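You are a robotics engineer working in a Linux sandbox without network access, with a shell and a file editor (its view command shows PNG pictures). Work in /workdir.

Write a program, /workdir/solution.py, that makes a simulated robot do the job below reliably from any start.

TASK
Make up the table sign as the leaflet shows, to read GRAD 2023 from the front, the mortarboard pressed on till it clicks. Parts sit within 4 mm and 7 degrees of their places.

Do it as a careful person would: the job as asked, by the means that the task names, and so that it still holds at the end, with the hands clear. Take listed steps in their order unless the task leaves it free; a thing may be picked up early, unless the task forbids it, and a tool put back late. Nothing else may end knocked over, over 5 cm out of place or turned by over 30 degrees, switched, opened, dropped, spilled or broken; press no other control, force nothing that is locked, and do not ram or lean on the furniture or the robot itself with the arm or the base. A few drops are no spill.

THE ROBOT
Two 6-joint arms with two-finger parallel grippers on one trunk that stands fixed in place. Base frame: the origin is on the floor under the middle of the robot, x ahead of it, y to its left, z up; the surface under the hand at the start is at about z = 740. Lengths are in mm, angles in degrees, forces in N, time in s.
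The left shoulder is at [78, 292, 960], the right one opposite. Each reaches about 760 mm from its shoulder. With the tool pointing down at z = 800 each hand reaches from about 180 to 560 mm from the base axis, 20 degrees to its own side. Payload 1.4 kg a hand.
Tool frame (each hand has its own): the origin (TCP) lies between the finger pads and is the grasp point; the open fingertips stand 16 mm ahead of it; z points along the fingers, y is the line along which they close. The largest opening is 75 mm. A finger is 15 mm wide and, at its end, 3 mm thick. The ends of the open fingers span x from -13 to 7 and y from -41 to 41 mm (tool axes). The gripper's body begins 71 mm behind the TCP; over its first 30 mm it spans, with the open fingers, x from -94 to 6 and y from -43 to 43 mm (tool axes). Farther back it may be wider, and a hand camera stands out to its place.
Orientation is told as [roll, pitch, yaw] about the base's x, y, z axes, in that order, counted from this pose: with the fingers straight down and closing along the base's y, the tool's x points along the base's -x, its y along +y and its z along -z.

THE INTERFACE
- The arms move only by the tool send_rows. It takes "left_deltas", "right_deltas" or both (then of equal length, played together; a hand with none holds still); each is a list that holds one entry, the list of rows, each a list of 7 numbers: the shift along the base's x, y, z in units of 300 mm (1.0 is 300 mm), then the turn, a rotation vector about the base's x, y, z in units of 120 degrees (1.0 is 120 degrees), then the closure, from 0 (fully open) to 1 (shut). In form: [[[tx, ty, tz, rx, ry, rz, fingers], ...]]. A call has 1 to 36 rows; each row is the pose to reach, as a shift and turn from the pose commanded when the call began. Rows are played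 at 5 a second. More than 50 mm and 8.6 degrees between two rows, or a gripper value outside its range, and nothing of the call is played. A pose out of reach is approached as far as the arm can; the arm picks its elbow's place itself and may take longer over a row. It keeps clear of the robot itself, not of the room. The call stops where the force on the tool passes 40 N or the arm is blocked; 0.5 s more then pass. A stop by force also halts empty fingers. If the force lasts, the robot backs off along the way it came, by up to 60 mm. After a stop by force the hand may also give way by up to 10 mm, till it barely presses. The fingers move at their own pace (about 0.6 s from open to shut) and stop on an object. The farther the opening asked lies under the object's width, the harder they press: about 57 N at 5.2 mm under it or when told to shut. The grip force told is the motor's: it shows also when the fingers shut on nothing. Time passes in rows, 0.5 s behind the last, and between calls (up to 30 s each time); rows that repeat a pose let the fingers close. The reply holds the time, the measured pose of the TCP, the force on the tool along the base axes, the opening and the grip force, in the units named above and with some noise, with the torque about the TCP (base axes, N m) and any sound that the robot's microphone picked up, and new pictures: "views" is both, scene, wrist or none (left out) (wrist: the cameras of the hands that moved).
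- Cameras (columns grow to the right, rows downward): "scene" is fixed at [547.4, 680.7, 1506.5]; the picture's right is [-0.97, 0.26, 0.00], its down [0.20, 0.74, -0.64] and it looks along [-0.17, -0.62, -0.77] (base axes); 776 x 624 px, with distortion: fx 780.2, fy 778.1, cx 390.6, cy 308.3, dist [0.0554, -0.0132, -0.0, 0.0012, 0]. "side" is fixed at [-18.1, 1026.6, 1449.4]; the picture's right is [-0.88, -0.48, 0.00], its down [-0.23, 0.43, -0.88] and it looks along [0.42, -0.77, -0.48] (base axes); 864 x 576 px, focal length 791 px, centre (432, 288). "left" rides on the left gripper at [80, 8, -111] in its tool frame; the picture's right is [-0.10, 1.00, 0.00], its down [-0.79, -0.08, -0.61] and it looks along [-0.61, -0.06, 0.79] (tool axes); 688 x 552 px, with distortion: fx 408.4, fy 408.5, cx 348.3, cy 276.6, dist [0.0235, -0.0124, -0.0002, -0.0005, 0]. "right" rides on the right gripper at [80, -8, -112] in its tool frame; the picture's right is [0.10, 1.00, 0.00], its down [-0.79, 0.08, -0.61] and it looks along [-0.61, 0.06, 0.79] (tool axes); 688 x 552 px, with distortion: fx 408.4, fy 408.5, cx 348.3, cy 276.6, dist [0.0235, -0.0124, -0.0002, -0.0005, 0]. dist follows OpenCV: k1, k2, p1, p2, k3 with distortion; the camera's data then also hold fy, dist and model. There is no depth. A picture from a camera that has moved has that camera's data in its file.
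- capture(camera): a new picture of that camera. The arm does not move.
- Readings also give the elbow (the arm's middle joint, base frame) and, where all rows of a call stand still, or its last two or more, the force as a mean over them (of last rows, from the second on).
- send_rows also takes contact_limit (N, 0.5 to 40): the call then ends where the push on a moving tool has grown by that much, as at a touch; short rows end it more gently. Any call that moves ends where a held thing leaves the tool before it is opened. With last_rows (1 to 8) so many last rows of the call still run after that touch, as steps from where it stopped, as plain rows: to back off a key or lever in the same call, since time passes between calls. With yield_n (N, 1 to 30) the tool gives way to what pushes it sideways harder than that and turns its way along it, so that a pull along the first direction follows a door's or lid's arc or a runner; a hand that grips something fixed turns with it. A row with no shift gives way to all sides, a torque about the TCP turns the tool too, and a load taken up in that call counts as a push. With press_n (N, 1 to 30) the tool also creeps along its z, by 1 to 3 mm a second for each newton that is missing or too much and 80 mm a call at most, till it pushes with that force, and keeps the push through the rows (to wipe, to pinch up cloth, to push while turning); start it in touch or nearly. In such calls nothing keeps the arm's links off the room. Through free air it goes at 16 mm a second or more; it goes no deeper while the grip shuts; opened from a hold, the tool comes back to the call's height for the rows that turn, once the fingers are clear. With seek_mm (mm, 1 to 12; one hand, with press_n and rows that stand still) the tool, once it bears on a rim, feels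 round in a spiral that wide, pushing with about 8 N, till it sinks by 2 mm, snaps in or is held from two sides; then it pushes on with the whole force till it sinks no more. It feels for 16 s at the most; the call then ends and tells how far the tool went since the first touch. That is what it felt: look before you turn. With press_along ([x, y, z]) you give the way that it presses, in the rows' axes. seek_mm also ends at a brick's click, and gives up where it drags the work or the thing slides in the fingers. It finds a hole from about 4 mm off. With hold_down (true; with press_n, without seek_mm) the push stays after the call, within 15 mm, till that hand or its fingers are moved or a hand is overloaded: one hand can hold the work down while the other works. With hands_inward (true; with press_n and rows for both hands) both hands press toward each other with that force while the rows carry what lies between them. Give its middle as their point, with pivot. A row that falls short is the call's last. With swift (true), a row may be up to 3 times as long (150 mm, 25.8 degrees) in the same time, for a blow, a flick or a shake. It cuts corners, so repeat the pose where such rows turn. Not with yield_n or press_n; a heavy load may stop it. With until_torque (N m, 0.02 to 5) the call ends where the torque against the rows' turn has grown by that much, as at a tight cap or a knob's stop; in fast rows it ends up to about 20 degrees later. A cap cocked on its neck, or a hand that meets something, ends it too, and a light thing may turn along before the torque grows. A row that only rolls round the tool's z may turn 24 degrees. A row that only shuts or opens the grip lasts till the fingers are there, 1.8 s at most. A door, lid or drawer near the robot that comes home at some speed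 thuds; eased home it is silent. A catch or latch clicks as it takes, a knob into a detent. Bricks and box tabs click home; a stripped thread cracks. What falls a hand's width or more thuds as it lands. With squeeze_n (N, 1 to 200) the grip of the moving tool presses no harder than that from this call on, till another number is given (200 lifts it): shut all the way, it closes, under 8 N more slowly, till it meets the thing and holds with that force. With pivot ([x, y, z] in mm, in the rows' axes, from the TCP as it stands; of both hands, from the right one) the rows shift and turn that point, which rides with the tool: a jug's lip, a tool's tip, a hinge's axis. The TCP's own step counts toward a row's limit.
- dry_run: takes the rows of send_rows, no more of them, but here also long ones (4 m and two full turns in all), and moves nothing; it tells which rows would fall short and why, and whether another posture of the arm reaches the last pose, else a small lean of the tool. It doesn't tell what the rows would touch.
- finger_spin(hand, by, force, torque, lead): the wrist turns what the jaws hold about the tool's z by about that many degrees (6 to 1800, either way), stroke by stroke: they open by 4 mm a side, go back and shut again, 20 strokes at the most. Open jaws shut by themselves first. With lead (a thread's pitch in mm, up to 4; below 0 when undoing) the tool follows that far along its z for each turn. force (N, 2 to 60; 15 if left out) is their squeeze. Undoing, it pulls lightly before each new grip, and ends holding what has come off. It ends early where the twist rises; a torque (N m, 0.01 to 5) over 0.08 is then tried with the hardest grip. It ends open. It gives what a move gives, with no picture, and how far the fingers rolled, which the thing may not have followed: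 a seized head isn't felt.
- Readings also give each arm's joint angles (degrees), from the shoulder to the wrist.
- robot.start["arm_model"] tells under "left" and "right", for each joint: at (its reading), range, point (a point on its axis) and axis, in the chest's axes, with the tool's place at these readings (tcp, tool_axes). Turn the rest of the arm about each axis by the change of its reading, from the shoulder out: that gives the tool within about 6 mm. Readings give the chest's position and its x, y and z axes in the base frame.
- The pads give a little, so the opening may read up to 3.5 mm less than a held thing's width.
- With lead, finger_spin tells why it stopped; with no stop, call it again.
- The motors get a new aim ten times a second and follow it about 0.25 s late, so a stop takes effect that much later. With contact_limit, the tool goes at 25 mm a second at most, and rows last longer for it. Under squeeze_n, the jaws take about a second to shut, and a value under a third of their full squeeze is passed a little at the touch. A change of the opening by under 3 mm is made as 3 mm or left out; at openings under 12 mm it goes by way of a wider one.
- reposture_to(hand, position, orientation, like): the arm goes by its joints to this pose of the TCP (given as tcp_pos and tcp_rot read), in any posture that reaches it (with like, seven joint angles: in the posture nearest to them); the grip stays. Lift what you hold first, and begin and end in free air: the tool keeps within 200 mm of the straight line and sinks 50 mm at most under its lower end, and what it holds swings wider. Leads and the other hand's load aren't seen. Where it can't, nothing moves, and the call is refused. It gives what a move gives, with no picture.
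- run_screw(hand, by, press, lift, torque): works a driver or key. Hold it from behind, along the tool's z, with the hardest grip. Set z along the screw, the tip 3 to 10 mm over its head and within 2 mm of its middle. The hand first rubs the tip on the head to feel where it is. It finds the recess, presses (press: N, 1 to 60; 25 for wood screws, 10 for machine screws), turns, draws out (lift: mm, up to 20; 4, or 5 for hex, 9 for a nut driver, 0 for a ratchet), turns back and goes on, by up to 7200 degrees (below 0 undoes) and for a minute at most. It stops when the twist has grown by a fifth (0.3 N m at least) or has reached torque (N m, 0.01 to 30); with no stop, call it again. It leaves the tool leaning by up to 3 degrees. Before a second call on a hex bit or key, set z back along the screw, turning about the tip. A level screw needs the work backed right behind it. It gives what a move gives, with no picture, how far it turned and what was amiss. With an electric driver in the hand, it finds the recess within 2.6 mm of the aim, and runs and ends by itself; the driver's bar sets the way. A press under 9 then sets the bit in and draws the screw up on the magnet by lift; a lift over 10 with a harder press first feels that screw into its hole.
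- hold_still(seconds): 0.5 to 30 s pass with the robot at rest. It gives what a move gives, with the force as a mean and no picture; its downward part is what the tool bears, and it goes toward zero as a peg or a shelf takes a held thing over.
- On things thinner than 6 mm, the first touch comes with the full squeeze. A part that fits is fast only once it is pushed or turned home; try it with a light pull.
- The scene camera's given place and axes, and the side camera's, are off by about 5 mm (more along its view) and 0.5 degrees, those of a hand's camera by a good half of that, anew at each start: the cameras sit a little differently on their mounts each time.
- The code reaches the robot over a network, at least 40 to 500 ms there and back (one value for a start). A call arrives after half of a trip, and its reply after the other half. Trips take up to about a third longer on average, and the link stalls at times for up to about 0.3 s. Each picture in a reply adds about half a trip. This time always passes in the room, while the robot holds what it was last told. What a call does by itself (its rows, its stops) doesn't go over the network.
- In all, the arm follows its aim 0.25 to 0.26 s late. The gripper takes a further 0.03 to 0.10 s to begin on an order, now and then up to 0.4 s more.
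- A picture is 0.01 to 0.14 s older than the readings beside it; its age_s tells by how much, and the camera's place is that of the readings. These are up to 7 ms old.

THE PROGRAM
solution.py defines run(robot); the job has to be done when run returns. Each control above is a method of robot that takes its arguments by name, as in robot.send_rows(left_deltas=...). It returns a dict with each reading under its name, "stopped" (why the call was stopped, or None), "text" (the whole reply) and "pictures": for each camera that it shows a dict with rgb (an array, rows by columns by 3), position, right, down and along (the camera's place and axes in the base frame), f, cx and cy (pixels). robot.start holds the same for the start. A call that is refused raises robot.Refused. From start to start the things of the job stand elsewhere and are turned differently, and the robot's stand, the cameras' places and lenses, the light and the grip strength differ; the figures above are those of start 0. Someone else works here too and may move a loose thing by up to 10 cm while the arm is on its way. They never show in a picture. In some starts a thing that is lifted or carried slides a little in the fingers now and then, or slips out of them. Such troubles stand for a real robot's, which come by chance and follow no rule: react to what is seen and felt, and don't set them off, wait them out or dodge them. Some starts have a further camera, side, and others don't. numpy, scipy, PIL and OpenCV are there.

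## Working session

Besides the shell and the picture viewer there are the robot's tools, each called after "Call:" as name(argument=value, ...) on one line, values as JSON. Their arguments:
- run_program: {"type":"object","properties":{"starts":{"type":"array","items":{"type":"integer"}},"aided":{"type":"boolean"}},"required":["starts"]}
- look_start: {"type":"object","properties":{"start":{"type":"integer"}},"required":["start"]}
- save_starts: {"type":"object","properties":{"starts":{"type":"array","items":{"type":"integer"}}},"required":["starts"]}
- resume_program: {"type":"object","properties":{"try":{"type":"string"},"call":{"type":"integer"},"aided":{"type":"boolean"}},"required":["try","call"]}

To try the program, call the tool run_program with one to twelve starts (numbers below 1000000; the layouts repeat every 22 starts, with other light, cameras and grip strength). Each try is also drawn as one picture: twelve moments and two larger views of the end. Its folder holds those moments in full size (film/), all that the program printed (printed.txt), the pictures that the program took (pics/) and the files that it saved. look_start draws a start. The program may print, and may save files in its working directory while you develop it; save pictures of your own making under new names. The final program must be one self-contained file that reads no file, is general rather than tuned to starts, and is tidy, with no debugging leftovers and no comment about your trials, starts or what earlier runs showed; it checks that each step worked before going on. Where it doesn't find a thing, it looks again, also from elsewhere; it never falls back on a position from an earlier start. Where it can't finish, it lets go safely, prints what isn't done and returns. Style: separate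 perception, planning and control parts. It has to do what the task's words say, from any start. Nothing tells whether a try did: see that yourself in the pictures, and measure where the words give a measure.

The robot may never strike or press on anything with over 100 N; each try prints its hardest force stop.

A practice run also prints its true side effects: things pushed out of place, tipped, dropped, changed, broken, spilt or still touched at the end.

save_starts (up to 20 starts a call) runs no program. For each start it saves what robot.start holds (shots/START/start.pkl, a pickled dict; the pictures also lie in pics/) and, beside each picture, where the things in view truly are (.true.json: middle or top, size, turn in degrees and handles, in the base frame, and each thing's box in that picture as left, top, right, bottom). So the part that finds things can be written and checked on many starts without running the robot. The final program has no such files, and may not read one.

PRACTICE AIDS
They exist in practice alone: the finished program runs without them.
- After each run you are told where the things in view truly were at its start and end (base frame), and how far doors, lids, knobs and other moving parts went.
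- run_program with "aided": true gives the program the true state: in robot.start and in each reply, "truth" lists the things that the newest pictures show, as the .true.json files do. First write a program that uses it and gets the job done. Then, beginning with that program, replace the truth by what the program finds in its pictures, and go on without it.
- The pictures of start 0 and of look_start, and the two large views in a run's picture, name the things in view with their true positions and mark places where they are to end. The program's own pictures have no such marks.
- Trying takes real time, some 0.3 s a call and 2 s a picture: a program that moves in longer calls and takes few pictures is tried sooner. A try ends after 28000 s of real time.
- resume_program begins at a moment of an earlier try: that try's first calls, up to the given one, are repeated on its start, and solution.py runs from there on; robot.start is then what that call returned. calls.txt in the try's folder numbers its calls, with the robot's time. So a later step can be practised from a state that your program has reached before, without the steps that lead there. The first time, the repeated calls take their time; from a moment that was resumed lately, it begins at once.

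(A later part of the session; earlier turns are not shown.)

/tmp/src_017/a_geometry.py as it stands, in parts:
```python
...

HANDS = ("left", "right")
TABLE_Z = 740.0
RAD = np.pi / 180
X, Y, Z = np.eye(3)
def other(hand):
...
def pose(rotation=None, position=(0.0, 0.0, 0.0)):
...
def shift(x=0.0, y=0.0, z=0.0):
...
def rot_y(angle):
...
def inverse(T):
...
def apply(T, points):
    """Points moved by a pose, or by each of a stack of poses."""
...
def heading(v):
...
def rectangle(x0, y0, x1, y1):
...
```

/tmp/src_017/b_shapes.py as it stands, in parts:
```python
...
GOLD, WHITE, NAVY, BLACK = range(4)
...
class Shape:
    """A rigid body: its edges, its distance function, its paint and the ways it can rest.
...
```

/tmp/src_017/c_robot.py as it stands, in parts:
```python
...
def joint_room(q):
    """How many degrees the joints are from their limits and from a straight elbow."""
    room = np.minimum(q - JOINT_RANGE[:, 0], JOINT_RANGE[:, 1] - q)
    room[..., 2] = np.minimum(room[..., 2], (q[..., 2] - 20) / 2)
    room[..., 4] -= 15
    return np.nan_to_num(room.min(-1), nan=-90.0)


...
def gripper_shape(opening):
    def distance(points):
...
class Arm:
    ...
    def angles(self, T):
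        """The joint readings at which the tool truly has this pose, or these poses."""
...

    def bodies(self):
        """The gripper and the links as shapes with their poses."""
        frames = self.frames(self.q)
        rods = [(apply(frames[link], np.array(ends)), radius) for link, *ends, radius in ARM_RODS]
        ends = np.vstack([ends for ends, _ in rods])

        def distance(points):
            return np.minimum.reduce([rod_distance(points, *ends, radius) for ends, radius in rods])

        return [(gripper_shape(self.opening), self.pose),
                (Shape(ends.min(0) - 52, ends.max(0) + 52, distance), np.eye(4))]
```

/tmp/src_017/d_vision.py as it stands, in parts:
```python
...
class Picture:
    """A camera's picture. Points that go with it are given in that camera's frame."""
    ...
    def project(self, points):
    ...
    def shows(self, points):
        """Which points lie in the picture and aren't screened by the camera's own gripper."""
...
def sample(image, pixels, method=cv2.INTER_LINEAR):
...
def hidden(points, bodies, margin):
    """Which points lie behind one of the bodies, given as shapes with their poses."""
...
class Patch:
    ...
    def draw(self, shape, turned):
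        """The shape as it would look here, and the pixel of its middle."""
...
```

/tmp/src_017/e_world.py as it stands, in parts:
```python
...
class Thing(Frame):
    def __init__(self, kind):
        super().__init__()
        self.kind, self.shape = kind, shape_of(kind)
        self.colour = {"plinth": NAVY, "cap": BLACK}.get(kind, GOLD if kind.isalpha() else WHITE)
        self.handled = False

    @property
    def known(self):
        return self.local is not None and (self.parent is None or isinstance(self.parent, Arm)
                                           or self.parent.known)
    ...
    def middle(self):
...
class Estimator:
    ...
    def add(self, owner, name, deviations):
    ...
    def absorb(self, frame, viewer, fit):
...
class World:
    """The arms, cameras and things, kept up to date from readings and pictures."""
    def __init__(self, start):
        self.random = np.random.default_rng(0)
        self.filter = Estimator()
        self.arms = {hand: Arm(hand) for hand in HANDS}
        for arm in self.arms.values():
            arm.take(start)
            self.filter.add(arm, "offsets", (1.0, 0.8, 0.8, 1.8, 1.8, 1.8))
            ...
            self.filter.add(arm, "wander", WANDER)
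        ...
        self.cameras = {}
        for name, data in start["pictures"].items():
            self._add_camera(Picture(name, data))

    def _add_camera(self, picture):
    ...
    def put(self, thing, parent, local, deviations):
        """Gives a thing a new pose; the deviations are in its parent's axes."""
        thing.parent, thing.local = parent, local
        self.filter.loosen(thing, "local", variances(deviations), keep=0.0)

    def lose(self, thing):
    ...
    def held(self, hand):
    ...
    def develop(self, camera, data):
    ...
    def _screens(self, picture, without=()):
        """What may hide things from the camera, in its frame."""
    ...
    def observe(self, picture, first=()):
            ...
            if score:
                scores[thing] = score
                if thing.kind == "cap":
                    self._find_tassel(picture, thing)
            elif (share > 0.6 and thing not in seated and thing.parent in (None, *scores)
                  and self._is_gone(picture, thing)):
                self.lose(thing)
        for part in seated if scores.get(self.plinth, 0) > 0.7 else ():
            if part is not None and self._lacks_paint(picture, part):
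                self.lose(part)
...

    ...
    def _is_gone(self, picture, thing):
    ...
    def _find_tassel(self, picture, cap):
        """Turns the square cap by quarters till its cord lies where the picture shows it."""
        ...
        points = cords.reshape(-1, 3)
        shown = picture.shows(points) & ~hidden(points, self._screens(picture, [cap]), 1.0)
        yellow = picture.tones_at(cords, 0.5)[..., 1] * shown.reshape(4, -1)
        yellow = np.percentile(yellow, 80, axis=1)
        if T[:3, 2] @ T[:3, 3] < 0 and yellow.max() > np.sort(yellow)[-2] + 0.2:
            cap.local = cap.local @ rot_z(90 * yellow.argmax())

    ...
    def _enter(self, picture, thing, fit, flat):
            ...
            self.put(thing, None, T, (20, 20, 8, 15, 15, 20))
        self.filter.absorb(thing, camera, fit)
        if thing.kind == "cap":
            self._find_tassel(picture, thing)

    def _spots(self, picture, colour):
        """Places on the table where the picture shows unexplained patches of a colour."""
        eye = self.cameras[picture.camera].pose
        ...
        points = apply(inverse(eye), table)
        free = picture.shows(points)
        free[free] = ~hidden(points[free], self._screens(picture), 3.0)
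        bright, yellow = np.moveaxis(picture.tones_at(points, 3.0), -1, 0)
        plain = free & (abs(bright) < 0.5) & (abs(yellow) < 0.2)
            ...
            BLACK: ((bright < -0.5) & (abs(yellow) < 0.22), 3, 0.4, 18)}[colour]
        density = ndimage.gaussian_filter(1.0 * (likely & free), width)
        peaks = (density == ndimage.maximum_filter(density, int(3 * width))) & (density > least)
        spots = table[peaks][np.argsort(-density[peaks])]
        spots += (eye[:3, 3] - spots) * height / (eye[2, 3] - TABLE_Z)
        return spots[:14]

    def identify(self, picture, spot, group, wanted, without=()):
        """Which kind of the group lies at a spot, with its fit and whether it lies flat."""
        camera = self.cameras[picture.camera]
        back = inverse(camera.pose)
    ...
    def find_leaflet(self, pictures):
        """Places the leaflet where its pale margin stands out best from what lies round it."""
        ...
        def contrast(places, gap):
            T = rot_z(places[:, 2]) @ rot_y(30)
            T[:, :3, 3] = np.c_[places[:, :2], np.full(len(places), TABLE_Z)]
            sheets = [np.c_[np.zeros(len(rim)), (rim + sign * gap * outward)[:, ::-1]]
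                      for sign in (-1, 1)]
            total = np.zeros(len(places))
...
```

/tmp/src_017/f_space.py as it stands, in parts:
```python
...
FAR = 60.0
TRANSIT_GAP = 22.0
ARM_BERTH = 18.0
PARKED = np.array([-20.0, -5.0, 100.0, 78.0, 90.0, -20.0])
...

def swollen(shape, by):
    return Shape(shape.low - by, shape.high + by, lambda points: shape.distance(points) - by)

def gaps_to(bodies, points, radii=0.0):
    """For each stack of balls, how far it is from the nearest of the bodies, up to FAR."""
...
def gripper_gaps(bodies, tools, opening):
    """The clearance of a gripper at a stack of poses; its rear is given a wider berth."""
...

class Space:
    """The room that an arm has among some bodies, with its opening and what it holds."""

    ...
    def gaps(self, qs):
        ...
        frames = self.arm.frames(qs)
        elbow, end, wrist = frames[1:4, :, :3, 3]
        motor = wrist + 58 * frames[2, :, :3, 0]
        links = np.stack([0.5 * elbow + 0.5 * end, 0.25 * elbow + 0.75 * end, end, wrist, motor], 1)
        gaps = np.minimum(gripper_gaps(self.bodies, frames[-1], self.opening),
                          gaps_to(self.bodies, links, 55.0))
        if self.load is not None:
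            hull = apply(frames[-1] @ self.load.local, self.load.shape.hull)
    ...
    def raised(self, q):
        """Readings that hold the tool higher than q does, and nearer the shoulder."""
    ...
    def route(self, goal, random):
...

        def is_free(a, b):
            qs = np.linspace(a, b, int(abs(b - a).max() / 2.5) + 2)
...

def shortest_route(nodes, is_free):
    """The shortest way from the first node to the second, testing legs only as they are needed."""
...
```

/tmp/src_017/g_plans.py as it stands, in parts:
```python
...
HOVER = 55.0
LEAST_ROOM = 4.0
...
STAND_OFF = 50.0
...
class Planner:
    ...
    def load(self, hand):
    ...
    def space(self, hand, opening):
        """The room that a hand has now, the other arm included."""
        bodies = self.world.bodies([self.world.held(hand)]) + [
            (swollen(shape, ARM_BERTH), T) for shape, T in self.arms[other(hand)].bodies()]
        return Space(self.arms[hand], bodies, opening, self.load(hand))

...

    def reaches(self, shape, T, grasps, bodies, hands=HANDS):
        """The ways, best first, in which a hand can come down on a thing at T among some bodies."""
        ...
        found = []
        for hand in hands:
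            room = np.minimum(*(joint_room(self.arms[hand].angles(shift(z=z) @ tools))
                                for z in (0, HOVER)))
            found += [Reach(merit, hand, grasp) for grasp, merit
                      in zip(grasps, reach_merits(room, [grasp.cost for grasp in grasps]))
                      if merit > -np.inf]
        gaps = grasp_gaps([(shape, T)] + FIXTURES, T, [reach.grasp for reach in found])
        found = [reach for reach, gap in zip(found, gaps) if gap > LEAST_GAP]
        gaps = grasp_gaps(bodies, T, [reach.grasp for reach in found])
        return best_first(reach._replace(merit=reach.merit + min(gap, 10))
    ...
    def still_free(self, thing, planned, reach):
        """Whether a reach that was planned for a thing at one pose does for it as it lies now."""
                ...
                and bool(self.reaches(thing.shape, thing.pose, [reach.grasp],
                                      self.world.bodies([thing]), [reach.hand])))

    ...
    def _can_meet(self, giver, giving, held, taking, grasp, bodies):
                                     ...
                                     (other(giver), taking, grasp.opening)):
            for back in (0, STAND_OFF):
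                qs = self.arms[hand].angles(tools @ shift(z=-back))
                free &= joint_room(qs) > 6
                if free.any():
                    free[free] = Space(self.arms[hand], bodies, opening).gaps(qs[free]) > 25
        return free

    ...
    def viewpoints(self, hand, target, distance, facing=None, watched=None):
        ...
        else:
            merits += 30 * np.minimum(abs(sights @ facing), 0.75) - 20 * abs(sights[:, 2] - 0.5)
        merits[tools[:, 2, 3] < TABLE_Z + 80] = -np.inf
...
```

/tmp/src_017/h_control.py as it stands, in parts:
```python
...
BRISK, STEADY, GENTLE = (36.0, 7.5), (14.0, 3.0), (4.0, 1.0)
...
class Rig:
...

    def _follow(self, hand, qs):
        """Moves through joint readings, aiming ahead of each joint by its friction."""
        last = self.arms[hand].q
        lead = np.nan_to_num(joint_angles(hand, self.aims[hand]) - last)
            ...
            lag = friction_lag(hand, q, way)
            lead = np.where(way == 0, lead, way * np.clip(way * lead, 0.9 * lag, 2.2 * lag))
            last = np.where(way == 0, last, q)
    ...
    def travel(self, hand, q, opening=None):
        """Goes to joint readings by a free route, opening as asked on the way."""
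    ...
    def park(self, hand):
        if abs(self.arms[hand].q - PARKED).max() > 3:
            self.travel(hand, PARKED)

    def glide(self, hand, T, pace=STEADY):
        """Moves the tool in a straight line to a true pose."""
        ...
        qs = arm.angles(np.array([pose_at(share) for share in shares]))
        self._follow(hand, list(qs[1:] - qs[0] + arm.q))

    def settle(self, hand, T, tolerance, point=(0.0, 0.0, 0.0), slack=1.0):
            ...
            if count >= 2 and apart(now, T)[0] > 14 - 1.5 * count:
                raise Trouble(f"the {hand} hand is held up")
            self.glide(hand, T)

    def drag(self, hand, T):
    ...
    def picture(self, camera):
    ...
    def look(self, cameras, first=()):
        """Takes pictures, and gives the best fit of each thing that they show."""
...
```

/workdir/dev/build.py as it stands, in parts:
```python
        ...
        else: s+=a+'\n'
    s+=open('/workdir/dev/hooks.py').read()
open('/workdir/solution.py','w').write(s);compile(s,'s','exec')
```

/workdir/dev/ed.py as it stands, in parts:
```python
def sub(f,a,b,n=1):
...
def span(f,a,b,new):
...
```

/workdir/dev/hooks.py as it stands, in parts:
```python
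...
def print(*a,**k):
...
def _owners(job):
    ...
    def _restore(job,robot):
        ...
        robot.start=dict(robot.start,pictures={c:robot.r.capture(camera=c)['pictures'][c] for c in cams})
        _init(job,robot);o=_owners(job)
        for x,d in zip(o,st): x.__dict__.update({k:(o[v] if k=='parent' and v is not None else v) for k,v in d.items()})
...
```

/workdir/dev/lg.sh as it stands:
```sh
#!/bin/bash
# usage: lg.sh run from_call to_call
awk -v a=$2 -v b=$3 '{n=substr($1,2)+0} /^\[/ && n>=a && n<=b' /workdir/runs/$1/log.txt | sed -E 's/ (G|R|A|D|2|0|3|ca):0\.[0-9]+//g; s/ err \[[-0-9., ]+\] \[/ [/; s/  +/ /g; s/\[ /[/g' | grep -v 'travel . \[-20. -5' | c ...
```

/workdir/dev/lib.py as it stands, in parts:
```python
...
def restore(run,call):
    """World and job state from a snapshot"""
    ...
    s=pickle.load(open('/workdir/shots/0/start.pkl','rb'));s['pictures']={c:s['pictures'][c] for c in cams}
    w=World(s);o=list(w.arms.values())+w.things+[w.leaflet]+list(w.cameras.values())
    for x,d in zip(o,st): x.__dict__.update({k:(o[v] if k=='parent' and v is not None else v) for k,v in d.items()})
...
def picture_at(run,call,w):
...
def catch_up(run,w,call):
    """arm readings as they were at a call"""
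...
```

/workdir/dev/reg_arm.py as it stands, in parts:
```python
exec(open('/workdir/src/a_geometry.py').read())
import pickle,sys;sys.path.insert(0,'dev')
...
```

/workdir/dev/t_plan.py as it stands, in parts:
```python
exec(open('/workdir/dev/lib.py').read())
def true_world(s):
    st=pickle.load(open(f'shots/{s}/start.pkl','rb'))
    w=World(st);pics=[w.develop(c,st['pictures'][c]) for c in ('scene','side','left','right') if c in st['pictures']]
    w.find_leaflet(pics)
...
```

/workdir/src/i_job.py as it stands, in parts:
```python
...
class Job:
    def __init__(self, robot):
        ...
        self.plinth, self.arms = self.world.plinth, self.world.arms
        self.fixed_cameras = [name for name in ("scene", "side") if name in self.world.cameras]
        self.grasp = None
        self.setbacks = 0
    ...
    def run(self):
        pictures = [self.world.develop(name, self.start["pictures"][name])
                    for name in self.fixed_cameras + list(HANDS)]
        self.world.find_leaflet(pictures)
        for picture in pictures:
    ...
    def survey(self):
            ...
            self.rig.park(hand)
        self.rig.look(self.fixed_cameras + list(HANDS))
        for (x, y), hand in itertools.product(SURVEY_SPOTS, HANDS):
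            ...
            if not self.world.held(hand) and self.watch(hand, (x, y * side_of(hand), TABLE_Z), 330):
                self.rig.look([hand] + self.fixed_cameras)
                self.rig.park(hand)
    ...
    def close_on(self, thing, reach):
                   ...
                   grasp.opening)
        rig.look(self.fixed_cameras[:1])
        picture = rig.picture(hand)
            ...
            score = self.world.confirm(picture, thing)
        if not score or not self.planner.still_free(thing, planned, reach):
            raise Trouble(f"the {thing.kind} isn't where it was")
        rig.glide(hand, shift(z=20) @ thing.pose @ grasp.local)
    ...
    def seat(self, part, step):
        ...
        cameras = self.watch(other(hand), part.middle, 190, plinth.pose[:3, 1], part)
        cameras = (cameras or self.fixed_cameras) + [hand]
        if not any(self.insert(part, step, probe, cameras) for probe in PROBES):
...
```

```bash
cd /workdir; cat > /tmp/e1.py <<'E'
exec(open('/workdir/dev/ed.py').read())
# ---- cameras
sub('src/a_geometry.py','HANDS = ("left", "right")\n','HANDS = ("left", "right")\nCAMERAS = ("scene", *HANDS)\n')
sub('src/e_world.py','''        for name, data in start["pictures"].items():
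            self._add_camera(Picture(name, data))
''','''        for name in CAMERAS:
            self._add_camera(Picture(name, start["pictures"][name]))
''')
sub('src/e_world.py','''        self.handled = False

''','''        self.handled = False
        # The cameras that have seen it where it lies, and how often in a row it has been missed.
        self.witnesses, self.misses = set(), 0

''')
sub('src/e_world.py','''        thing.parent, thing.local = parent, local
''','''        thing.parent, thing.local = parent, local
        thing.witnesses, thing.misses = set(), 0
''')
sub('src/e_world.py','''                scores[thing] = score
                if thing.kind == "cap":
                    self._find_tassel(picture, thing)
            elif (share > 0.6 and thing not in seated and thing.parent in (None, *scores)
                  and self._is_gone(picture, thing)):
                self.lose(thing)
        for part in seated if scores.get(self.plinth, 0) > 0.7 else ():
''','''                scores[thing], thing.misses = score, 0
                thing.witnesses.add(picture.camera)
                if thing.kind == "cap":
                    self._find_tassel(picture, thing)
            elif (share > 0.6 and thing not in seated and thing.parent in (None, *scores)
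                  and picture.camera in (*HANDS, *thing.witnesses) and self._is_gone(picture, thing)):
                thing.misses += 1
                if thing in first or thing.misses > 1:
                    self.lose(thing)
        for part in seated if picture.camera in HANDS and scores.get(self.plinth, 0) > 0.7 else ():
''')
sub('src/e_world.py','''        self.filter.absorb(thing, camera, fit)
        if thing.kind == "cap":
            self._find_tassel(picture, thing)

    def _spots''','''        self.filter.absorb(thing, camera, fit)
        thing.witnesses.add(picture.camera)
        if thing.kind == "cap":
            self._find_tassel(picture, thing)

    def _spots''')
sub('src/e_world.py','''        free = picture.shows(points)
        free[free] = ~hidden(points[free], self._screens(picture), 3.0)
''','''        shown = picture.shows(points)
        free = shown.copy()
        free[free] = ~hidden(points[free], self._screens(picture), 3.0)
''')
sub('src/e_world.py','''        density = ndimage.gaussian_filter(1.0 * (likely & free), width)
        peaks = (density == ndimage.maximum_filter(density, int(3 * width))) & (density > least)
        spots = table[peaks][np.argsort(-density[peaks])]
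''','''        density = ndimage.gaussian_filter(1.0 * (likely & free), width)
        density += self.random.uniform(0, 1e-4, density.shape)
        peaks = (density == ndimage.maximum_filter(density, int(3 * width))) & (density > least)
        # A patch that runs out of the area is likely to be furniture or floor, and comes last.
        patches = ndimage.label(likely & shown)[0]
        outer = np.isin(patches, np.r_[patches[[0, -1]].ravel(), patches[:, [0, -1]].ravel()])
        rank = ndimage.maximum_filter(outer & likely & shown, int(2 * width)) - density
        spots = table[peaks][np.argsort(rank[peaks])]
''')
sub('src/i_job.py','''        self.fixed_cameras = [name for name in ("scene", "side") if name in self.world.cameras]
''','')
sub('src/i_job.py','''        pictures = [self.world.develop(name, self.start["pictures"][name])
                    for name in self.fixed_cameras + list(HANDS)]
''','''        pictures = [self.world.develop(name, self.start["pictures"][name]) for name in CAMERAS]
''')
sub('src/i_job.py','self.rig.look(self.fixed_cameras + list(HANDS))','self.rig.look(CAMERAS)')
sub('src/i_job.py','self.rig.look([hand] + self.fixed_cameras)','self.rig.look([hand, "scene"])')
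sub('src/i_job.py','rig.look(self.fixed_cameras[:1])','rig.look(["scene"])')
sub('src/i_job.py','(cameras or self.fixed_cameras) + [hand]','(cameras or ["scene"]) + [hand]')
sub('src/i_job.py','''        if not score or not self.planner.still_free(thing, planned, reach):
''','''        if not score:
            self.world.lose(thing)
        if not self.planner.still_free(thing, planned, reach):
''')
# ---- arm
sub('src/c_robot.py','(q[..., 2] - 20) / 2','(q[..., 2] - 25) / 2')
sub('src/c_robot.py','''    def bodies(self):
        """The gripper and the links as shapes with their poses."""
        frames = self.frames(self.q)
''','''    def bodies(self, q=None):
        """The gripper and the links as shapes with their poses, now or at some joint readings."""
        frames = self.frames(self.q if q is None else q)
''')
sub('src/c_robot.py','''        return [(gripper_shape(self.opening), self.pose),
''','''        return [(gripper_shape(self.opening), self.pose if q is None else frames[-1]),
''')
# ---- routes
sub('src/f_space.py','''TRANSIT_GAP = 22.0
''','''# From careful to bold: the clearance on the way, how fast it has to grow away from a cramped end,
# and how many random waypoints are tried.
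ROUTE_TERMS = ((22, 0.25, 0), (22, 0.25, 25), (22, 0.25, 60), (22, 0.08, 25), (10, 0.03, 60))
''')
sub('src/f_space.py','''class Space:
''','''def link_gaps(bodies, frames):
    """The clearance of forearm and wrist, for a stack of an arm's link frames."""
    elbow, end, wrist = frames[1:4, :, :3, 3]
    motor = wrist + 58 * frames[2, :, :3, 0]
    balls = np.stack([0.5 * elbow + 0.5 * end, 0.25 * elbow + 0.75 * end, end, wrist, motor], 1)
    return gaps_to(bodies, balls, 55.0)


class Space:
''')
span('src/f_space.py','        elbow, end, wrist = frames[1:4, :, :3, 3]\n        motor = wrist + 58 * frames[2, :, :3, 0]\n        links','        if self.load is not None:','''        gaps = np.minimum(gripper_gaps(self.bodies, frames[-1], self.opening),
                          link_gaps(self.bodies, frames))
''')
span('src/f_space.py','        def is_free(a, b):','def shortest_route','''        if end_gaps[1] < -12:
            return None

        def is_free(gap, growth, a, b):
            qs = np.linspace(a, b, int(abs(b - a).max() / 2.5) + 2)
            away = np.linalg.norm(self.arm.frames(qs)[-1][:, None, :3, 3] - end_points, axis=-1)
            near_ends = np.minimum(0.8 * end_gaps, end_gaps) - 1 + growth * away
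            return np.all(self.gaps(qs) >= np.minimum(gap, near_ends.min(1)))

        vias = self.raised(start) + self.raised(goal) + self.raised((start + goal) / 2) + [PARKED]
        for gap, growth, extra in ROUTE_TERMS:
            drawn = random.uniform(ends.min(0) - 25, ends.max(0) + 25, (4 * extra + 1, 6))
            drawn = drawn[(joint_room(drawn) > 5) & (self.gaps(drawn) > gap)][:extra]
            route = shortest_route([start, goal] + vias + list(drawn),
                                   functools.partial(is_free, gap, growth))
            if route is not None:
                return route
        return None


''')
sub('src/f_space.py','''[:, :3, 3]

        if end_gaps''','''[:, :3, 3]
        if end_gaps''')
# ---- planner
sub('src/g_plans.py','''        bodies = self.world.bodies([self.world.held(hand)]) + [
            (swollen(shape, ARM_BERTH), T) for shape, T in self.arms[other(hand)].bodies()]
''','''        bodies = (self.world.bodies([self.world.held(hand)])
                  + swollen(self.arms[other(hand)].bodies(), ARM_BERTH))
''')
span('src/f_space.py','def swollen(','def gaps_to','''def swollen(bodies, by):
    return [(Shape(shape.low - by, shape.high + by,
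                   lambda points, shape=shape: shape.distance(points) - by), T) for shape, T in bodies]


''')
sub('src/g_plans.py','''            for back in (0, STAND_OFF):
                qs = self.arms[hand].angles(tools @ shift(z=-back))
                free &= joint_room(qs) > 6
                if free.any():
                    free[free] = Space(self.arms[hand], bodies, opening).gaps(qs[free]) > 25
''','''            parked = swollen(self.arms[other(hand)].bodies(PARKED), ARM_BERTH + 10)
            space = Space(self.arms[hand], bodies + parked, opening)
            for back in (0, STAND_OFF):
                qs = self.arms[hand].angles(tools @ shift(z=-back))
                free &= joint_room(qs) > 6
                if free.any():
                    free[free] = space.gaps(qs[free]) > 25
''')
sub('src/g_plans.py','''        for hand in hands:
            room = np.minimum(*(joint_room(self.arms[hand].angles(shift(z=z) @ tools))
                                for z in (0, HOVER)))
''','''        for hand in hands:
            arm = self.arms[hand]
            low, high = (arm.angles(shift(z=z) @ tools) for z in (0, HOVER))
            room = np.minimum(joint_room(low), joint_room(high)) + leeway
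            easy = room > LEAST_ROOM
            if easy.any():
                gaps = np.minimum(*(link_gaps(bodies, arm.frames(q[easy])) for q in (low, high)))
                room[easy] = np.minimum(room[easy], LEAST_ROOM + gaps + leeway)
''')
sub('src/g_plans.py','def reaches(self, shape, T, grasps, bodies, hands=HANDS):','def reaches(self, shape, T, grasps, bodies, hands=HANDS, leeway=0.0):')
sub('src/g_plans.py','self.world.bodies([thing]), [reach.hand])))','self.world.bodies([thing]), [reach.hand], leeway=2.5)))')
sub('src/g_plans.py','20 * abs(sights[:, 2] - 0.5)','20 * abs(sights[:, 2] - 0.5)')
sub('src/g_plans.py','merits += 30 * np.minimum(abs(sights @ facing), 0.75)','merits += 50 * np.minimum(abs(sights @ facing), 0.7)')
# ---- rig
sub('src/h_control.py','''        if abs(self.arms[hand].q - PARKED).max() > 3:
            self.travel(hand, PARKED)
''','''        """Takes a hand out of the way, after the other if that one bars it."""
        if abs(self.arms[hand].q - PARKED).max() > 3:
            if self.planner.route(hand, PARKED, self.arms[hand].opening) is None:
                self.travel(other(hand), PARKED)
            self.travel(hand, PARKED)
''')
sub('src/h_control.py','''    def _follow(self, hand, qs):
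        """Moves through joint readings, aiming ahead of each joint by its friction."""
''','''    def _follow(self, hand, qs, insist=0.0):
        """Moves through joint readings, aiming ahead of each joint by its friction.

        A joint that trails its aim by more than that may keep up to insist degrees of the excess.
        """
''')
sub('src/h_control.py','0.9 * lag, 2.2 * lag))','0.9 * lag, 2.2 * lag + insist))')
sub('src/h_control.py','def glide(self, hand, T, pace=STEADY):','def glide(self, hand, T, pace=STEADY, insist=0.0):')
sub('src/h_control.py','self._follow(hand, list(qs[1:] - qs[0] + arm.q))','self._follow(hand, list(qs[1:] - qs[0] + arm.q), insist)')
sub('src/h_control.py','''is held up")
            self.glide(hand, T)
''','''is held up")
            self.glide(hand, T, insist=0.6 * count)
''')
E
python3 /tmp/e1.py; grep -n "TRANSIT_GAP\|fixed_cameras" src/*.py
sed -i "s/for c in ('scene','side','left','right') if c in st\['pictures'\]/for c in CAMERAS/" dev/t_find.py dev/t_plan.py
python3 - <<'E'
exec(open('/workdir/dev/ed.py').read())
sub('dev/lib.py',"    w=World(s);o=","    global CAMERAS;keep=CAMERAS;CAMERAS=cams\n    w=World(s);CAMERAS=keep;o=")
sub('dev/hooks.py',"        _init(job,robot);o=_owners(job)","        global CAMERAS;keep=CAMERAS;CAMERAS=cams\n        _init(job,robot);o=_owners(job);CAMERAS=keep")
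E
dev/lg.sh 017_start63 438 453 200; python3 dev/t_64.py
```

```text
[438 856] glide r 55.0 err [2.4 -1.9 0.6 -0.2 -0.1 0.1] F [-0.2 -0.2 -1.5] w 58.3
[439 856] pic 182 right 2*:0.84 2[490.3 -2. 748. ]@-40 0.0s
[439 856] SURVEY
[441 862] pic 183 scene pl:0.90 0.1s
[442 862] pic 184 side pl:0.75 0.1s
[443 862] pic 185 left pl:0.87 0.1s
[444 862] pic 186 right 0.1s
[444 862] CLOSE_ON 2 right x[0, -3, 8]z[0.0, 0.98, 0.17]c-1o58 m87
[445 871] travel r [34. 61. 49. 61. 85. -17.] [479.3 -23.7 818.1]
[446 871] pic 187 scene pl:0.90 0.1s
[447 871] pic 188 right 2*:0.83 2[490.3 -2.5 748. ]@-40 0.0s
[447 871] confirm 2 True
[448 874] glide r 39.6 err [4.1 1.5 0.7 0.6 -0.2 0.1] F [-0.3 -0.4 0.8] w 58.3
[449 874] pic 189 right 2*:0.84 2[490.3 -2.5 748. ]@-40 0.0s
[450 876] glide r 4.0 err [4.2 0.4 0.5 0.2 -0.3 0.1] F [0.3 1.1 -0.4] w 58.3
[451 878] glide r 4.3 err [6.2 1.7 2.6 0.5 -0.7 0.1] F [3.6 2.1 -0.8] w 58.3
[452 880] glide r 6.9 err [6.6 2.1 7.3 0.8 -1.3 0.1] F [3.6 2.7 -1. ] w 58.3
[452 880] PRINT Trouble: the right hand is held up
[452 880] SURVEY
leaflet [ 672.2  -207.73  740.  ] -14.8
[-12.21  56.85  62.43  34.14  80.13 -21.34] [-0.81 60.  ]
[-145.  -60.    0.] [350.83 -39.74 740.08] [60. 60. 60. 60. 60. 60. 60.]
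[-26.  -8.   0.] [511.41 183.65 747.98] [60. 60. 60. 60. 60. 60. 60.]
[-26.  -8.   0.] [ 499.27 -225.22  747.72] [60. 60. 60. 60. 60. 60. 60.]
[-26.  -8.   0.] [633.16 268.46 747.74] [60. 60. 60. 60. 60. 60. 60.]
[-18.  -8.   0.] [ 387.71 -279.11  747.95] [60. 60. 60. 60. 60. 60. 60.]
[-18.  -8.   0.] [385.3  255.98 748.34] [60. 60. 60. 60. 60. 60. 60.]
[-18.  -8.   0.] [387.06 198.97 748.18] [60. 60. 60. 60. 60. 60. 60.]
[-18.  -8.   0.] [ 486.32 -391.8   747.87] [59.32 60.   60.   60.   60.   33.24 60.  ]
[-27. -31.   0.] [ 308.93 -241.07  740.43] [60. 60. 60. 60. 60. 60. 60.]
[   0. -210.    0.] [ 672.2  -207.73  740.  ] [-0.81  0.78 23.04 30.6  30.6  30.42 26.27]
[-112.  -81. -218.] [ 270.45  394.   1021.33] [60. 60. 60. 60. 60. 60. 60.]
[-10.57 232.66 889.95] [0. 0. 0.] [60. 60. 60. 60. 60. 60. 60.]
[ -900. -1500.     0.] [0. 0. 0.] [48.57 60.   60.   60.   60.   48.53 60.  ]
[-900. -560.    0.] [0. 0. 0.] [60. 60. 60. 60. 60. 60. 60.]
[-900. -520.    0.] [0. 0. 0.] [60. 60. 60. 60. 60. 60. 60.]
[  950. -1500.     0.] [0. 0. 0.] [60. 60. 60. 60. 60. 60. 60.]
scene [[ 713. -669.  753.]
 [ 501. -669.  753.]
 [ 601. -669.  753.]
 [ 406. -669.  753.]
 [ 631. -669.  753.]
 [ 530. -669.  753.]
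 [ 442. -669.  753.]
 [ 566. -669.  753.]]
```

```bash
cd /workdir; cat > dev/t_64.py <<'E'
exec(open('/workdir/dev/t_plan.py').read().split("if __name__")[0])
R='017_start64'
w=restore(R,163)
print([(t.kind,t.middle.round()) if t.known else t.kind for t in w.things])
caps=[(int(l.split()[0]),l) for l in open(f'runs/{R}/calls.txt') if 'capture' in l]
ims=[]
for c,l in caps:
    if 163<c<200:
        catch_up(R,w,c);pic=picture_at(R,c,w)
        if pic.camera=='side': continue
        print(c,pic.camera,w._spots(pic,GOLD).round().astype(int)[:,:2].tolist()[:4])
        if len(ims)<4: cv2.imwrite(f'/tmp/p{len(ims)}.jpg',draw(w,pic,1));ims.append(f'/tmp/p{len(ims)}.jpg')
E
python3 dev/t_64.py; python3 dev/mont.py /tmp/m.jpg 2 0.9 n /tmp/p[0-3].jpg; dev/lg.sh 017_start64 400 430 | head -30
```

```text
[('plinth', array([351., -40., 779.])), 'G', ('R', array([554., 177., 748.])), ('A', array([ 543., -222.,  748.])), ('D', array([676., 260., 748.])), ('2', array([ 419., -286.,  748.])), ('0', array([418., 255., 748.])), ('2', array([417., 186., 748.])), ('3', array([ 510., -369.,  748.])), ('cap', array([ 309., -241.,  752.]))]
164 scene [[713, -669], [501, -669], [601, -669], [406, -669]]
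166 left []
167 right [[445, -681], [497, -681], [526, -681]]
169 left [[691, -654]]
170 scene [[713, -669]]
174 right []
175 scene [[708, -669], [566, -669], [513, -669]]
179 left [[723, -643]]
180 scene [[708, -669], [566, -669], [519, -669], [477, -669]]
184 right []
185 scene [[713, -669], [637, -669], [336, -669], [265, -669]]
189 left [[787, -658]]
190 scene [[713, -669], [560, -669], [495, -669], [613, -669]]
194 right [[560, -656]]
195 scene [[708, -669], [430, -669], [383, -669], [613, -669]]
199 left []
[400 1001] travel l [-2. 4. 116. 58. 99. -20.] [305.2 352. 921.5]
[401 1001] pic 242 left 0.1s
[402 1001] pic 243 scene pl:0.83 3.6s
[403 1001] pic 244 side pl:0.73 1.0s
[405 1012] travel r [-8. 4. 112. 64. 95. -30.] [295.9 -369. 932.8]
[406 1012] pic 245 right pl:0.84 0.2s
[407 1012] pic 246 scene pl:0.83 3.7s
[408 1012] pic 247 side pl:0.74 1.0s
[410 1024] travel l [-0. 24. 108. 3. 103. -92.] [568.3 388.5 916.6]
[411 1024] pic 248 left 0.1s
[412 1024] pic 249 scene pl:0.83 3.5s
[413 1024] pic 250 side pl:0.74 0.8s
[415 1037] travel r [10. 39. 83. 47. 116. -67.] [511.2 -330.3 883.9]
[416 1037] pic 251 right 0.1s
[417 1037] pic 252 scene pl:0.84 ('NEW', ['G']) 1.3s
[418 1037] pic 253 side pl:0.74 0.2s
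[419 1043] CLOSE_ON G right x[0, -5, 8]z[0.0, 0.87, 0.5]c-1o74 m97
[420 1048] travel r [-12. 56. 61. 36. 80. -21.] [596.1 -406.4 815. ]
[421 1048] pic 254 scene pl:0.84 0.2s
[422 1048] pic 255 right G*:0.74 G[637.2 -394.3 747.9]@-80 0.1s
[422 1048] confirm G True
[423 1051] glide r 36.2 err [-0.3 0.6 -0.4 0. -0.1 0.1] F [-0.6 -0.2 1.4] w 75.0
[424 1051] pic 256 right G*:0.72 G[637.2 -394.3 748. ]@-80 0.1s
[425 1053] glide r 20.1 err [-0.6 1.6 -0. 0.2 0.1 0.2] F [-0.7 -0.6 1.8] w 75.0
[426 1054] glide r 1.7 err [1.3 -0.1 -0.8 -0.2 -0.1 -0.1] F [-2.4 0.9 0.5] w 75.0
[427 1056] grip r 52.0 51.2 True moved [1.4 -0. -0.4 0. -0.5 -0.1]
[428 1058] glide r 55.0 err [-1.6 -0.2 -5.3 -0. 0.5 0.1] F [-0.1 1. -2.3] w 51.2
[429 1058] pic 257 right G*:0.79 Gheld[-1.4 -0. 0.7 -0.6 0.6 -0.2] 0.1s
[429 1058] HAND_OVER G y[-6, 0, 71]z[-0.64, -0.0, -0.77]c-1o30 m44
[429 1058] PRINT Trouble: no free route for the right arm
```

View /tmp/m.jpg

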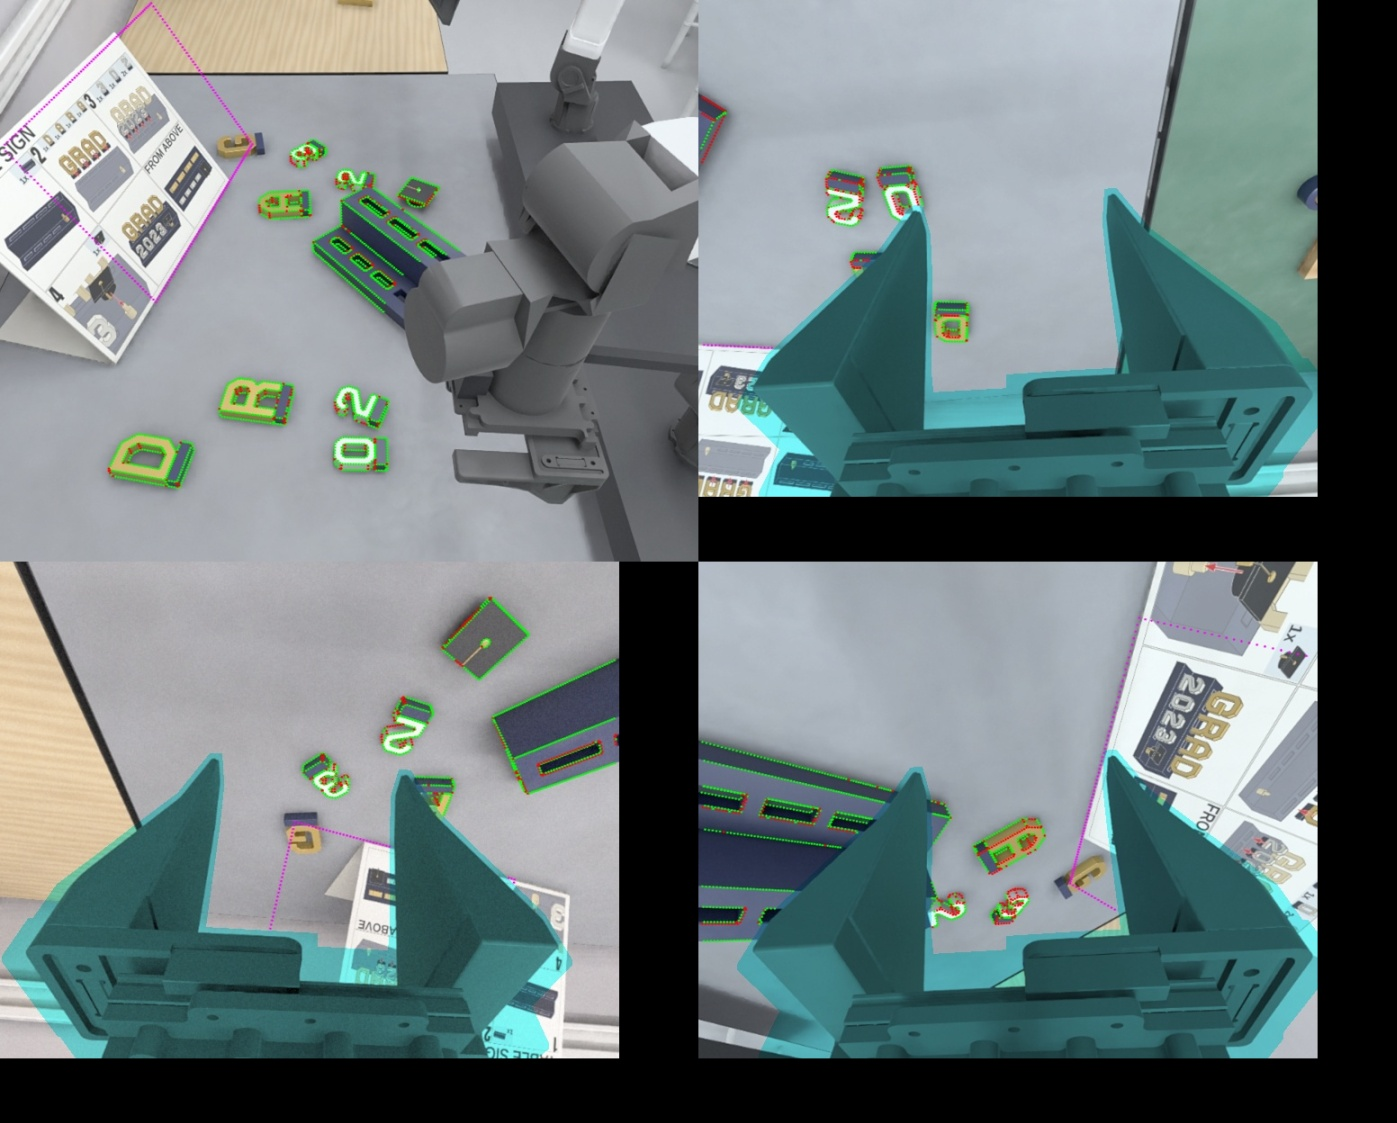

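```bash
cd /workdir; python3 - <<'E'
import json,glob
names=set()
for f in glob.glob('shots/*/pics/*.true.json'):
    for t in json.load(open(f))['things']: names.add(t['name'])
print(names)
for f in sorted(glob.glob('shots/20/pics/*.true.json'))[:2]:
    for t in json.load(open(f))['things']:
        if 'shaped' not in t['name']: print(t)
E
cat > dev/t_leaf.py <<'E'
exec(open('/workdir/dev/lib.py').read())
for s in map(int,sys.argv[1:]):
    st=pickle.load(open(f'shots/{s}/start.pkl','rb'));t0=time.time()
    w=World(st);pics=[w.develop(c,st['pictures'][c]) for c in CAMERAS]
    w.find_leaflet(pics);L=w.leaflet
    print(s,s%22,L.known and (L.pose[:2,3].round(),round(heading(L.pose[:,0]))),f'{time.time()-t0:.1f}',flush=True)
E
python3 dev/t_leaf.py $(seq 0 39) | sort -k2 -n
```

```text
{'a-shaped letter', 'd-shaped letter', 'two-shaped numeral', 'three-shaped numeral', 'sign plinth', 'g-shaped letter', 'zero-shaped numeral', 'mortarboard', 'r-shaped letter'}
{'name': 'sign plinth', 'centre': [461.0, -9.0, 779.0], 'size': [290.0, 120.0, 78.0], 'yaw': 150.0, 'tilt': 0, 'foot_top_z': [740.0, 818.0], 'box': [105, 122, 292, 369]}
{'name': 'mortarboard', 'centre': [417.0, -194.0, 751.0], 'size': [54.0, 58.0, 22.0], 'yaw': 19.0, 'tilt': 0, 'foot_top_z': [740.0, 762.0], 'box': [0, 221, 57, 278]}
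{'name': 'sign plinth', 'centre': [461.0, -9.0, 779.0], 'size': [290.0, 120.0, 78.0], 'yaw': 150.0, 'tilt': 0, 'foot_top_z': [740.0, 818.0], 'box': [309, 85, 596, 375]}
{'name': 'mortarboard', 'centre': [417.0, -194.0, 751.0], 'size': [54.0, 58.0, 22.0], 'yaw': 19.0, 'tilt': 0, 'foot_top_z': [740.0, 762.0], 'box': [207, 172, 287, 233]}
0 0 (array([675., -45.]), 0) 0.7
22 0 (array([688., -37.]), 0) 0.5
1 1 (array([ 712., -159.]), 2) 0.5
23 1 (array([ 717., -158.]), 1) 0.5
2 2 (array([690., 156.]), -9) 0.5
24 2 (array([696., 135.]), -7) 0.5
25 3 (array([ 729., -172.]), 2) 0.5
3 3 (array([ 731., -192.]), 3) 0.5
26 4 (array([ 698., -168.]), -8) 0.5
4 4 (array([ 693., -166.]), -7) 0.5
27 5 (array([644.,  -6.]), 0) 0.5
5 5 (array([659.,   1.]), 0) 0.5
28 6 (array([ 706., -132.]), -4) 0.5
6 6 (array([ 724., -118.]), -3) 0.5
29 7 (array([ 683., -137.]), -6) 0.5
7 7 (array([ 664., -157.]), -6) 0.5
30 8 (array([758., -68.]), 3) 0.5
8 8 (array([754., -73.]), 3) 0.5
31 9 (array([750.,  52.]), -4) 0.5
9 9 (array([750.,  52.]), -4) 0.5
10 10 (array([ 747., -148.]), -3) 0.5
32 10 (array([ 742., -135.]), -2) 0.5
11 11 (array([715., -68.]), 3) 0.5
33 11 (array([720., -63.]), 3) 0.5
12 12 (array([714., -40.]), -9) 0.4
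34 12 (array([715., -26.]), -9) 0.5
13 13 (array([735., -11.]), 12) 0.5
35 13 (array([734., -12.]), 11) 0.5
14 14 (array([ 653., -180.]), -3) 0.5
36 14 (array([665., -66.]), -1) 0.5
15 15 (array([742.,   7.]), -9) 0.5
37 15 (array([738.,  -5.]), -10) 0.5
16 16 (array([ 704., -156.]), 9) 0.5
38 16 (array([ 695., -166.]), 9) 0.5
17 17 (array([725., -28.]), -4) 0.5
39 17 (array([749., -64.]), -2) 0.5
18 18 (array([695., -74.]), -4) 0.5
19 19 (array([733., -28.]), -3) 0.5
20 20 (array([731., -73.]), -12) 0.5
21 21 (array([618., 264.]), -15) 0.5
```

Call:
save_starts(starts=[100,101,102,103,104,105,106,107,108,109,110,111,112,113,114,115,116,117,118,119])

```text
shots/100: start.pkl, pics/000_scene.true.json, pics/000_right.true.json, pics/000_left.true.json, pics/000_side.true.json
shots/101: start.pkl, pics/000_scene.true.json, pics/000_right.true.json, pics/000_left.true.json, pics/000_side.true.json
shots/102: start.pkl, pics/000_scene.true.json, pics/000_right.true.json, pics/000_left.true.json, pics/000_side.true.json
shots/103: start.pkl, pics/000_scene.true.json, pics/000_right.true.json, pics/000_left.true.json, pics/000_side.true.json
shots/104: start.pkl, pics/000_scene.true.json, pics/000_right.true.json, pics/000_left.true.json, pics/000_side.true.json
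shots/105: start.pkl, pics/000_scene.true.json, pics/000_right.true.json, pics/000_left.true.json, pics/000_side.true.json
shots/106: start.pkl, pics/000_scene.true.json, pics/000_right.true.json, pics/000_left.true.json, pics/000_side.true.json
shots/107: start.pkl, pics/000_scene.true.json, pics/000_right.true.json, pics/000_left.true.json, pics/000_side.true.json
shots/108: start.pkl, pics/000_scene.true.json, pics/000_right.true.json, pics/000_left.true.json, pics/000_side.true.json
shots/109: start.pkl, pics/000_scene.true.json, pics/000_right.true.json, pics/000_left.true.json, pics/000_side.true.json
shots/110: start.pkl, pics/000_scene.true.json, pics/000_right.true.json, pics/000_left.true.json, pics/000_side.true.json
shots/111: start.pkl, pics/000_scene.true.json, pics/000_right.true.json, pics/000_left.true.json, pics/000_side.true.json
shots/112: start.pkl, pics/000_scene.true.json, pics/000_right.true.json, pics/000_left.true.json, pics/000_side.true.json
shots/113: start.pkl, pics/000_scene.true.json, pics/000_right.true.json, pics/000_left.true.json, pics/000_side.true.json
shots/114: start.pkl, pics/000_scene.true.json, pics/000_right.true.json, pics/000_left.true.json, pics/000_side.true.json
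shots/115: start.pkl, pics/000_scene.true.json, pics/000_right.true.json, pics/000_left.true.json, pics/000_side.true.json
shots/116: start.pkl, pics/000_scene.true.json, pics/000_right.true.json, pics/000_left.true.json, pics/000_side.true.json
shots/117: start.pkl, pics/000_scene.true.json, pics/000_right.true.json, pics/000_left.true.json, pics/000_side.true.json
shots/118: start.pkl, pics/000_scene.true.json, pics/000_right.true.json, pics/000_left.true.json, pics/000_side.true.json
shots/119: start.pkl, pics/000_scene.true.json, pics/000_right.true.json, pics/000_left.true.json, pics/000_side.true.json
```

Call:
save_starts(starts=[120,121,122,123,124,125,126,127,128,129,130,131,132,133,134,135,136,137,138,139])

```text
shots/120: start.pkl, pics/000_scene.true.json, pics/000_right.true.json, pics/000_left.true.json, pics/000_side.true.json
shots/121: start.pkl, pics/000_scene.true.json, pics/000_right.true.json, pics/000_left.true.json, pics/000_side.true.json
shots/122: start.pkl, pics/000_scene.true.json, pics/000_right.true.json, pics/000_left.true.json, pics/000_side.true.json
shots/123: start.pkl, pics/000_scene.true.json, pics/000_right.true.json, pics/000_left.true.json, pics/000_side.true.json
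shots/124: start.pkl, pics/000_scene.true.json, pics/000_right.true.json, pics/000_left.true.json, pics/000_side.true.json
shots/125: start.pkl, pics/000_scene.true.json, pics/000_right.true.json, pics/000_left.true.json, pics/000_side.true.json
shots/126: start.pkl, pics/000_scene.true.json, pics/000_right.true.json, pics/000_left.true.json, pics/000_side.true.json
shots/127: start.pkl, pics/000_scene.true.json, pics/000_right.true.json, pics/000_left.true.json, pics/000_side.true.json
shots/128: start.pkl, pics/000_scene.true.json, pics/000_right.true.json, pics/000_left.true.json, pics/000_side.true.json
shots/129: start.pkl, pics/000_scene.true.json, pics/000_right.true.json, pics/000_left.true.json, pics/000_side.true.json
shots/130: start.pkl, pics/000_scene.true.json, pics/000_right.true.json, pics/000_left.true.json, pics/000_side.true.json
shots/131: start.pkl, pics/000_scene.true.json, pics/000_right.true.json, pics/000_left.true.json, pics/000_side.true.json
shots/132: start.pkl, pics/000_scene.true.json, pics/000_right.true.json, pics/000_left.true.json, pics/000_side.true.json
shots/133: start.pkl, pics/000_scene.true.json, pics/000_right.true.json, pics/000_left.true.json, pics/000_side.true.json
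shots/134: start.pkl, pics/000_scene.true.json, pics/000_right.true.json, pics/000_left.true.json, pics/000_side.true.json
shots/135: start.pkl, pics/000_scene.true.json, pics/000_right.true.json, pics/000_left.true.json, pics/000_side.true.json
shots/136: start.pkl, pics/000_scene.true.json, pics/000_right.true.json, pics/000_left.true.json, pics/000_side.true.json
shots/137: start.pkl, pics/000_scene.true.json, pics/000_right.true.json, pics/000_left.true.json, pics/000_side.true.json
shots/138: start.pkl, pics/000_scene.true.json, pics/000_right.true.json, pics/000_left.true.json, pics/000_side.true.json
shots/139: start.pkl, pics/000_scene.true.json, pics/000_right.true.json, pics/000_left.true.json, pics/000_side.true.json
```

Call:
save_starts(starts=[140,141,142,143,144,145,146,147,148,149,150,151,152,153,154,155,156,157,64,62])

```text
shots/140: start.pkl, pics/000_scene.true.json, pics/000_right.true.json, pics/000_left.true.json, pics/000_side.true.json
shots/141: start.pkl, pics/000_scene.true.json, pics/000_right.true.json, pics/000_left.true.json, pics/000_side.true.json
shots/142: start.pkl, pics/000_scene.true.json, pics/000_right.true.json, pics/000_left.true.json, pics/000_side.true.json
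shots/143: start.pkl, pics/000_scene.true.json, pics/000_right.true.json, pics/000_left.true.json, pics/000_side.true.json
shots/144: start.pkl, pics/000_scene.true.json, pics/000_right.true.json, pics/000_left.true.json, pics/000_side.true.json
shots/145: start.pkl, pics/000_scene.true.json, pics/000_right.true.json, pics/000_left.true.json, pics/000_side.true.json
shots/146: start.pkl, pics/000_scene.true.json, pics/000_right.true.json, pics/000_left.true.json, pics/000_side.true.json
shots/147: start.pkl, pics/000_scene.true.json, pics/000_right.true.json, pics/000_left.true.json, pics/000_side.true.json
shots/148: start.pkl, pics/000_scene.true.json, pics/000_right.true.json, pics/000_left.true.json, pics/000_side.true.json
shots/149: start.pkl, pics/000_scene.true.json, pics/000_right.true.json, pics/000_left.true.json, pics/000_side.true.json
shots/150: start.pkl, pics/000_scene.true.json, pics/000_right.true.json, pics/000_left.true.json, pics/000_side.true.json
shots/151: start.pkl, pics/000_scene.true.json, pics/000_right.true.json, pics/000_left.true.json, pics/000_side.true.json
shots/152: start.pkl, pics/000_scene.true.json, pics/000_right.true.json, pics/000_left.true.json, pics/000_side.true.json
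shots/153: start.pkl, pics/000_scene.true.json, pics/000_right.true.json, pics/000_left.true.json, pics/000_side.true.json
shots/154: start.pkl, pics/000_scene.true.json, pics/000_right.true.json, pics/000_left.true.json, pics/000_side.true.json
shots/155: start.pkl, pics/000_scene.true.json, pics/000_right.true.json, pics/000_left.true.json, pics/000_side.true.json
shots/156: start.pkl, pics/000_scene.true.json, pics/000_right.true.json, pics/000_left.true.json, pics/000_side.true.json
shots/157: start.pkl, pics/000_scene.true.json, pics/000_right.true.json, pics/000_left.true.json, pics/000_side.true.json
shots/64: start.pkl, pics/000_scene.true.json, pics/000_right.true.json, pics/000_left.true.json, pics/000_side.true.json
shots/62: start.pkl, pics/000_scene.true.json, pics/000_right.true.json, pics/000_left.true.json, pics/000_side.true.json
```

```bash
cd /workdir; cat > dev/t_leaf2.py <<'E'
exec(open('/workdir/dev/lib.py').read())
ims=[]
for s in (0,22,9,31,13,35,11,33,8,30,20,12):
    st=pickle.load(open(f'shots/{s}/start.pkl','rb'))
    w=World(st);pics=[w.develop(c,st['pictures'][c]) for c in CAMERAS]
    w.find_leaflet(pics)
    v,u=np.meshgrid(np.arange(330,-30,-1.),np.arange(250,-250,-1.),indexing='ij')
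    P=np.stack([0*u,u,v],-1);best=None
    for p in pics:
        Q=apply(inverse(w.cameras[p.camera].pose)@w.leaflet.pose@rot_y(30),P);sh=p.shows(Q)
        im=sample(p.rgb,p.project(Q))*sh[...,None]
        q=sh.mean()*(1+(p.camera=='scene'))
        if best is None or q>best[0]: best=(q,im)
    im=best[1][...,::-1].astype(np.uint8).copy();cv2.rectangle(im,(40,33),(460,330),(255,0,255),1)
    cv2.imwrite(f'/tmp/l{len(ims):02d}.jpg',im);ims.append(1)
E
python3 dev/t_leaf2.py; python3 dev/mont.py /tmp/m.jpg 3 1 n /tmp/l[01]?.jpg
```

```text
(no output)
```

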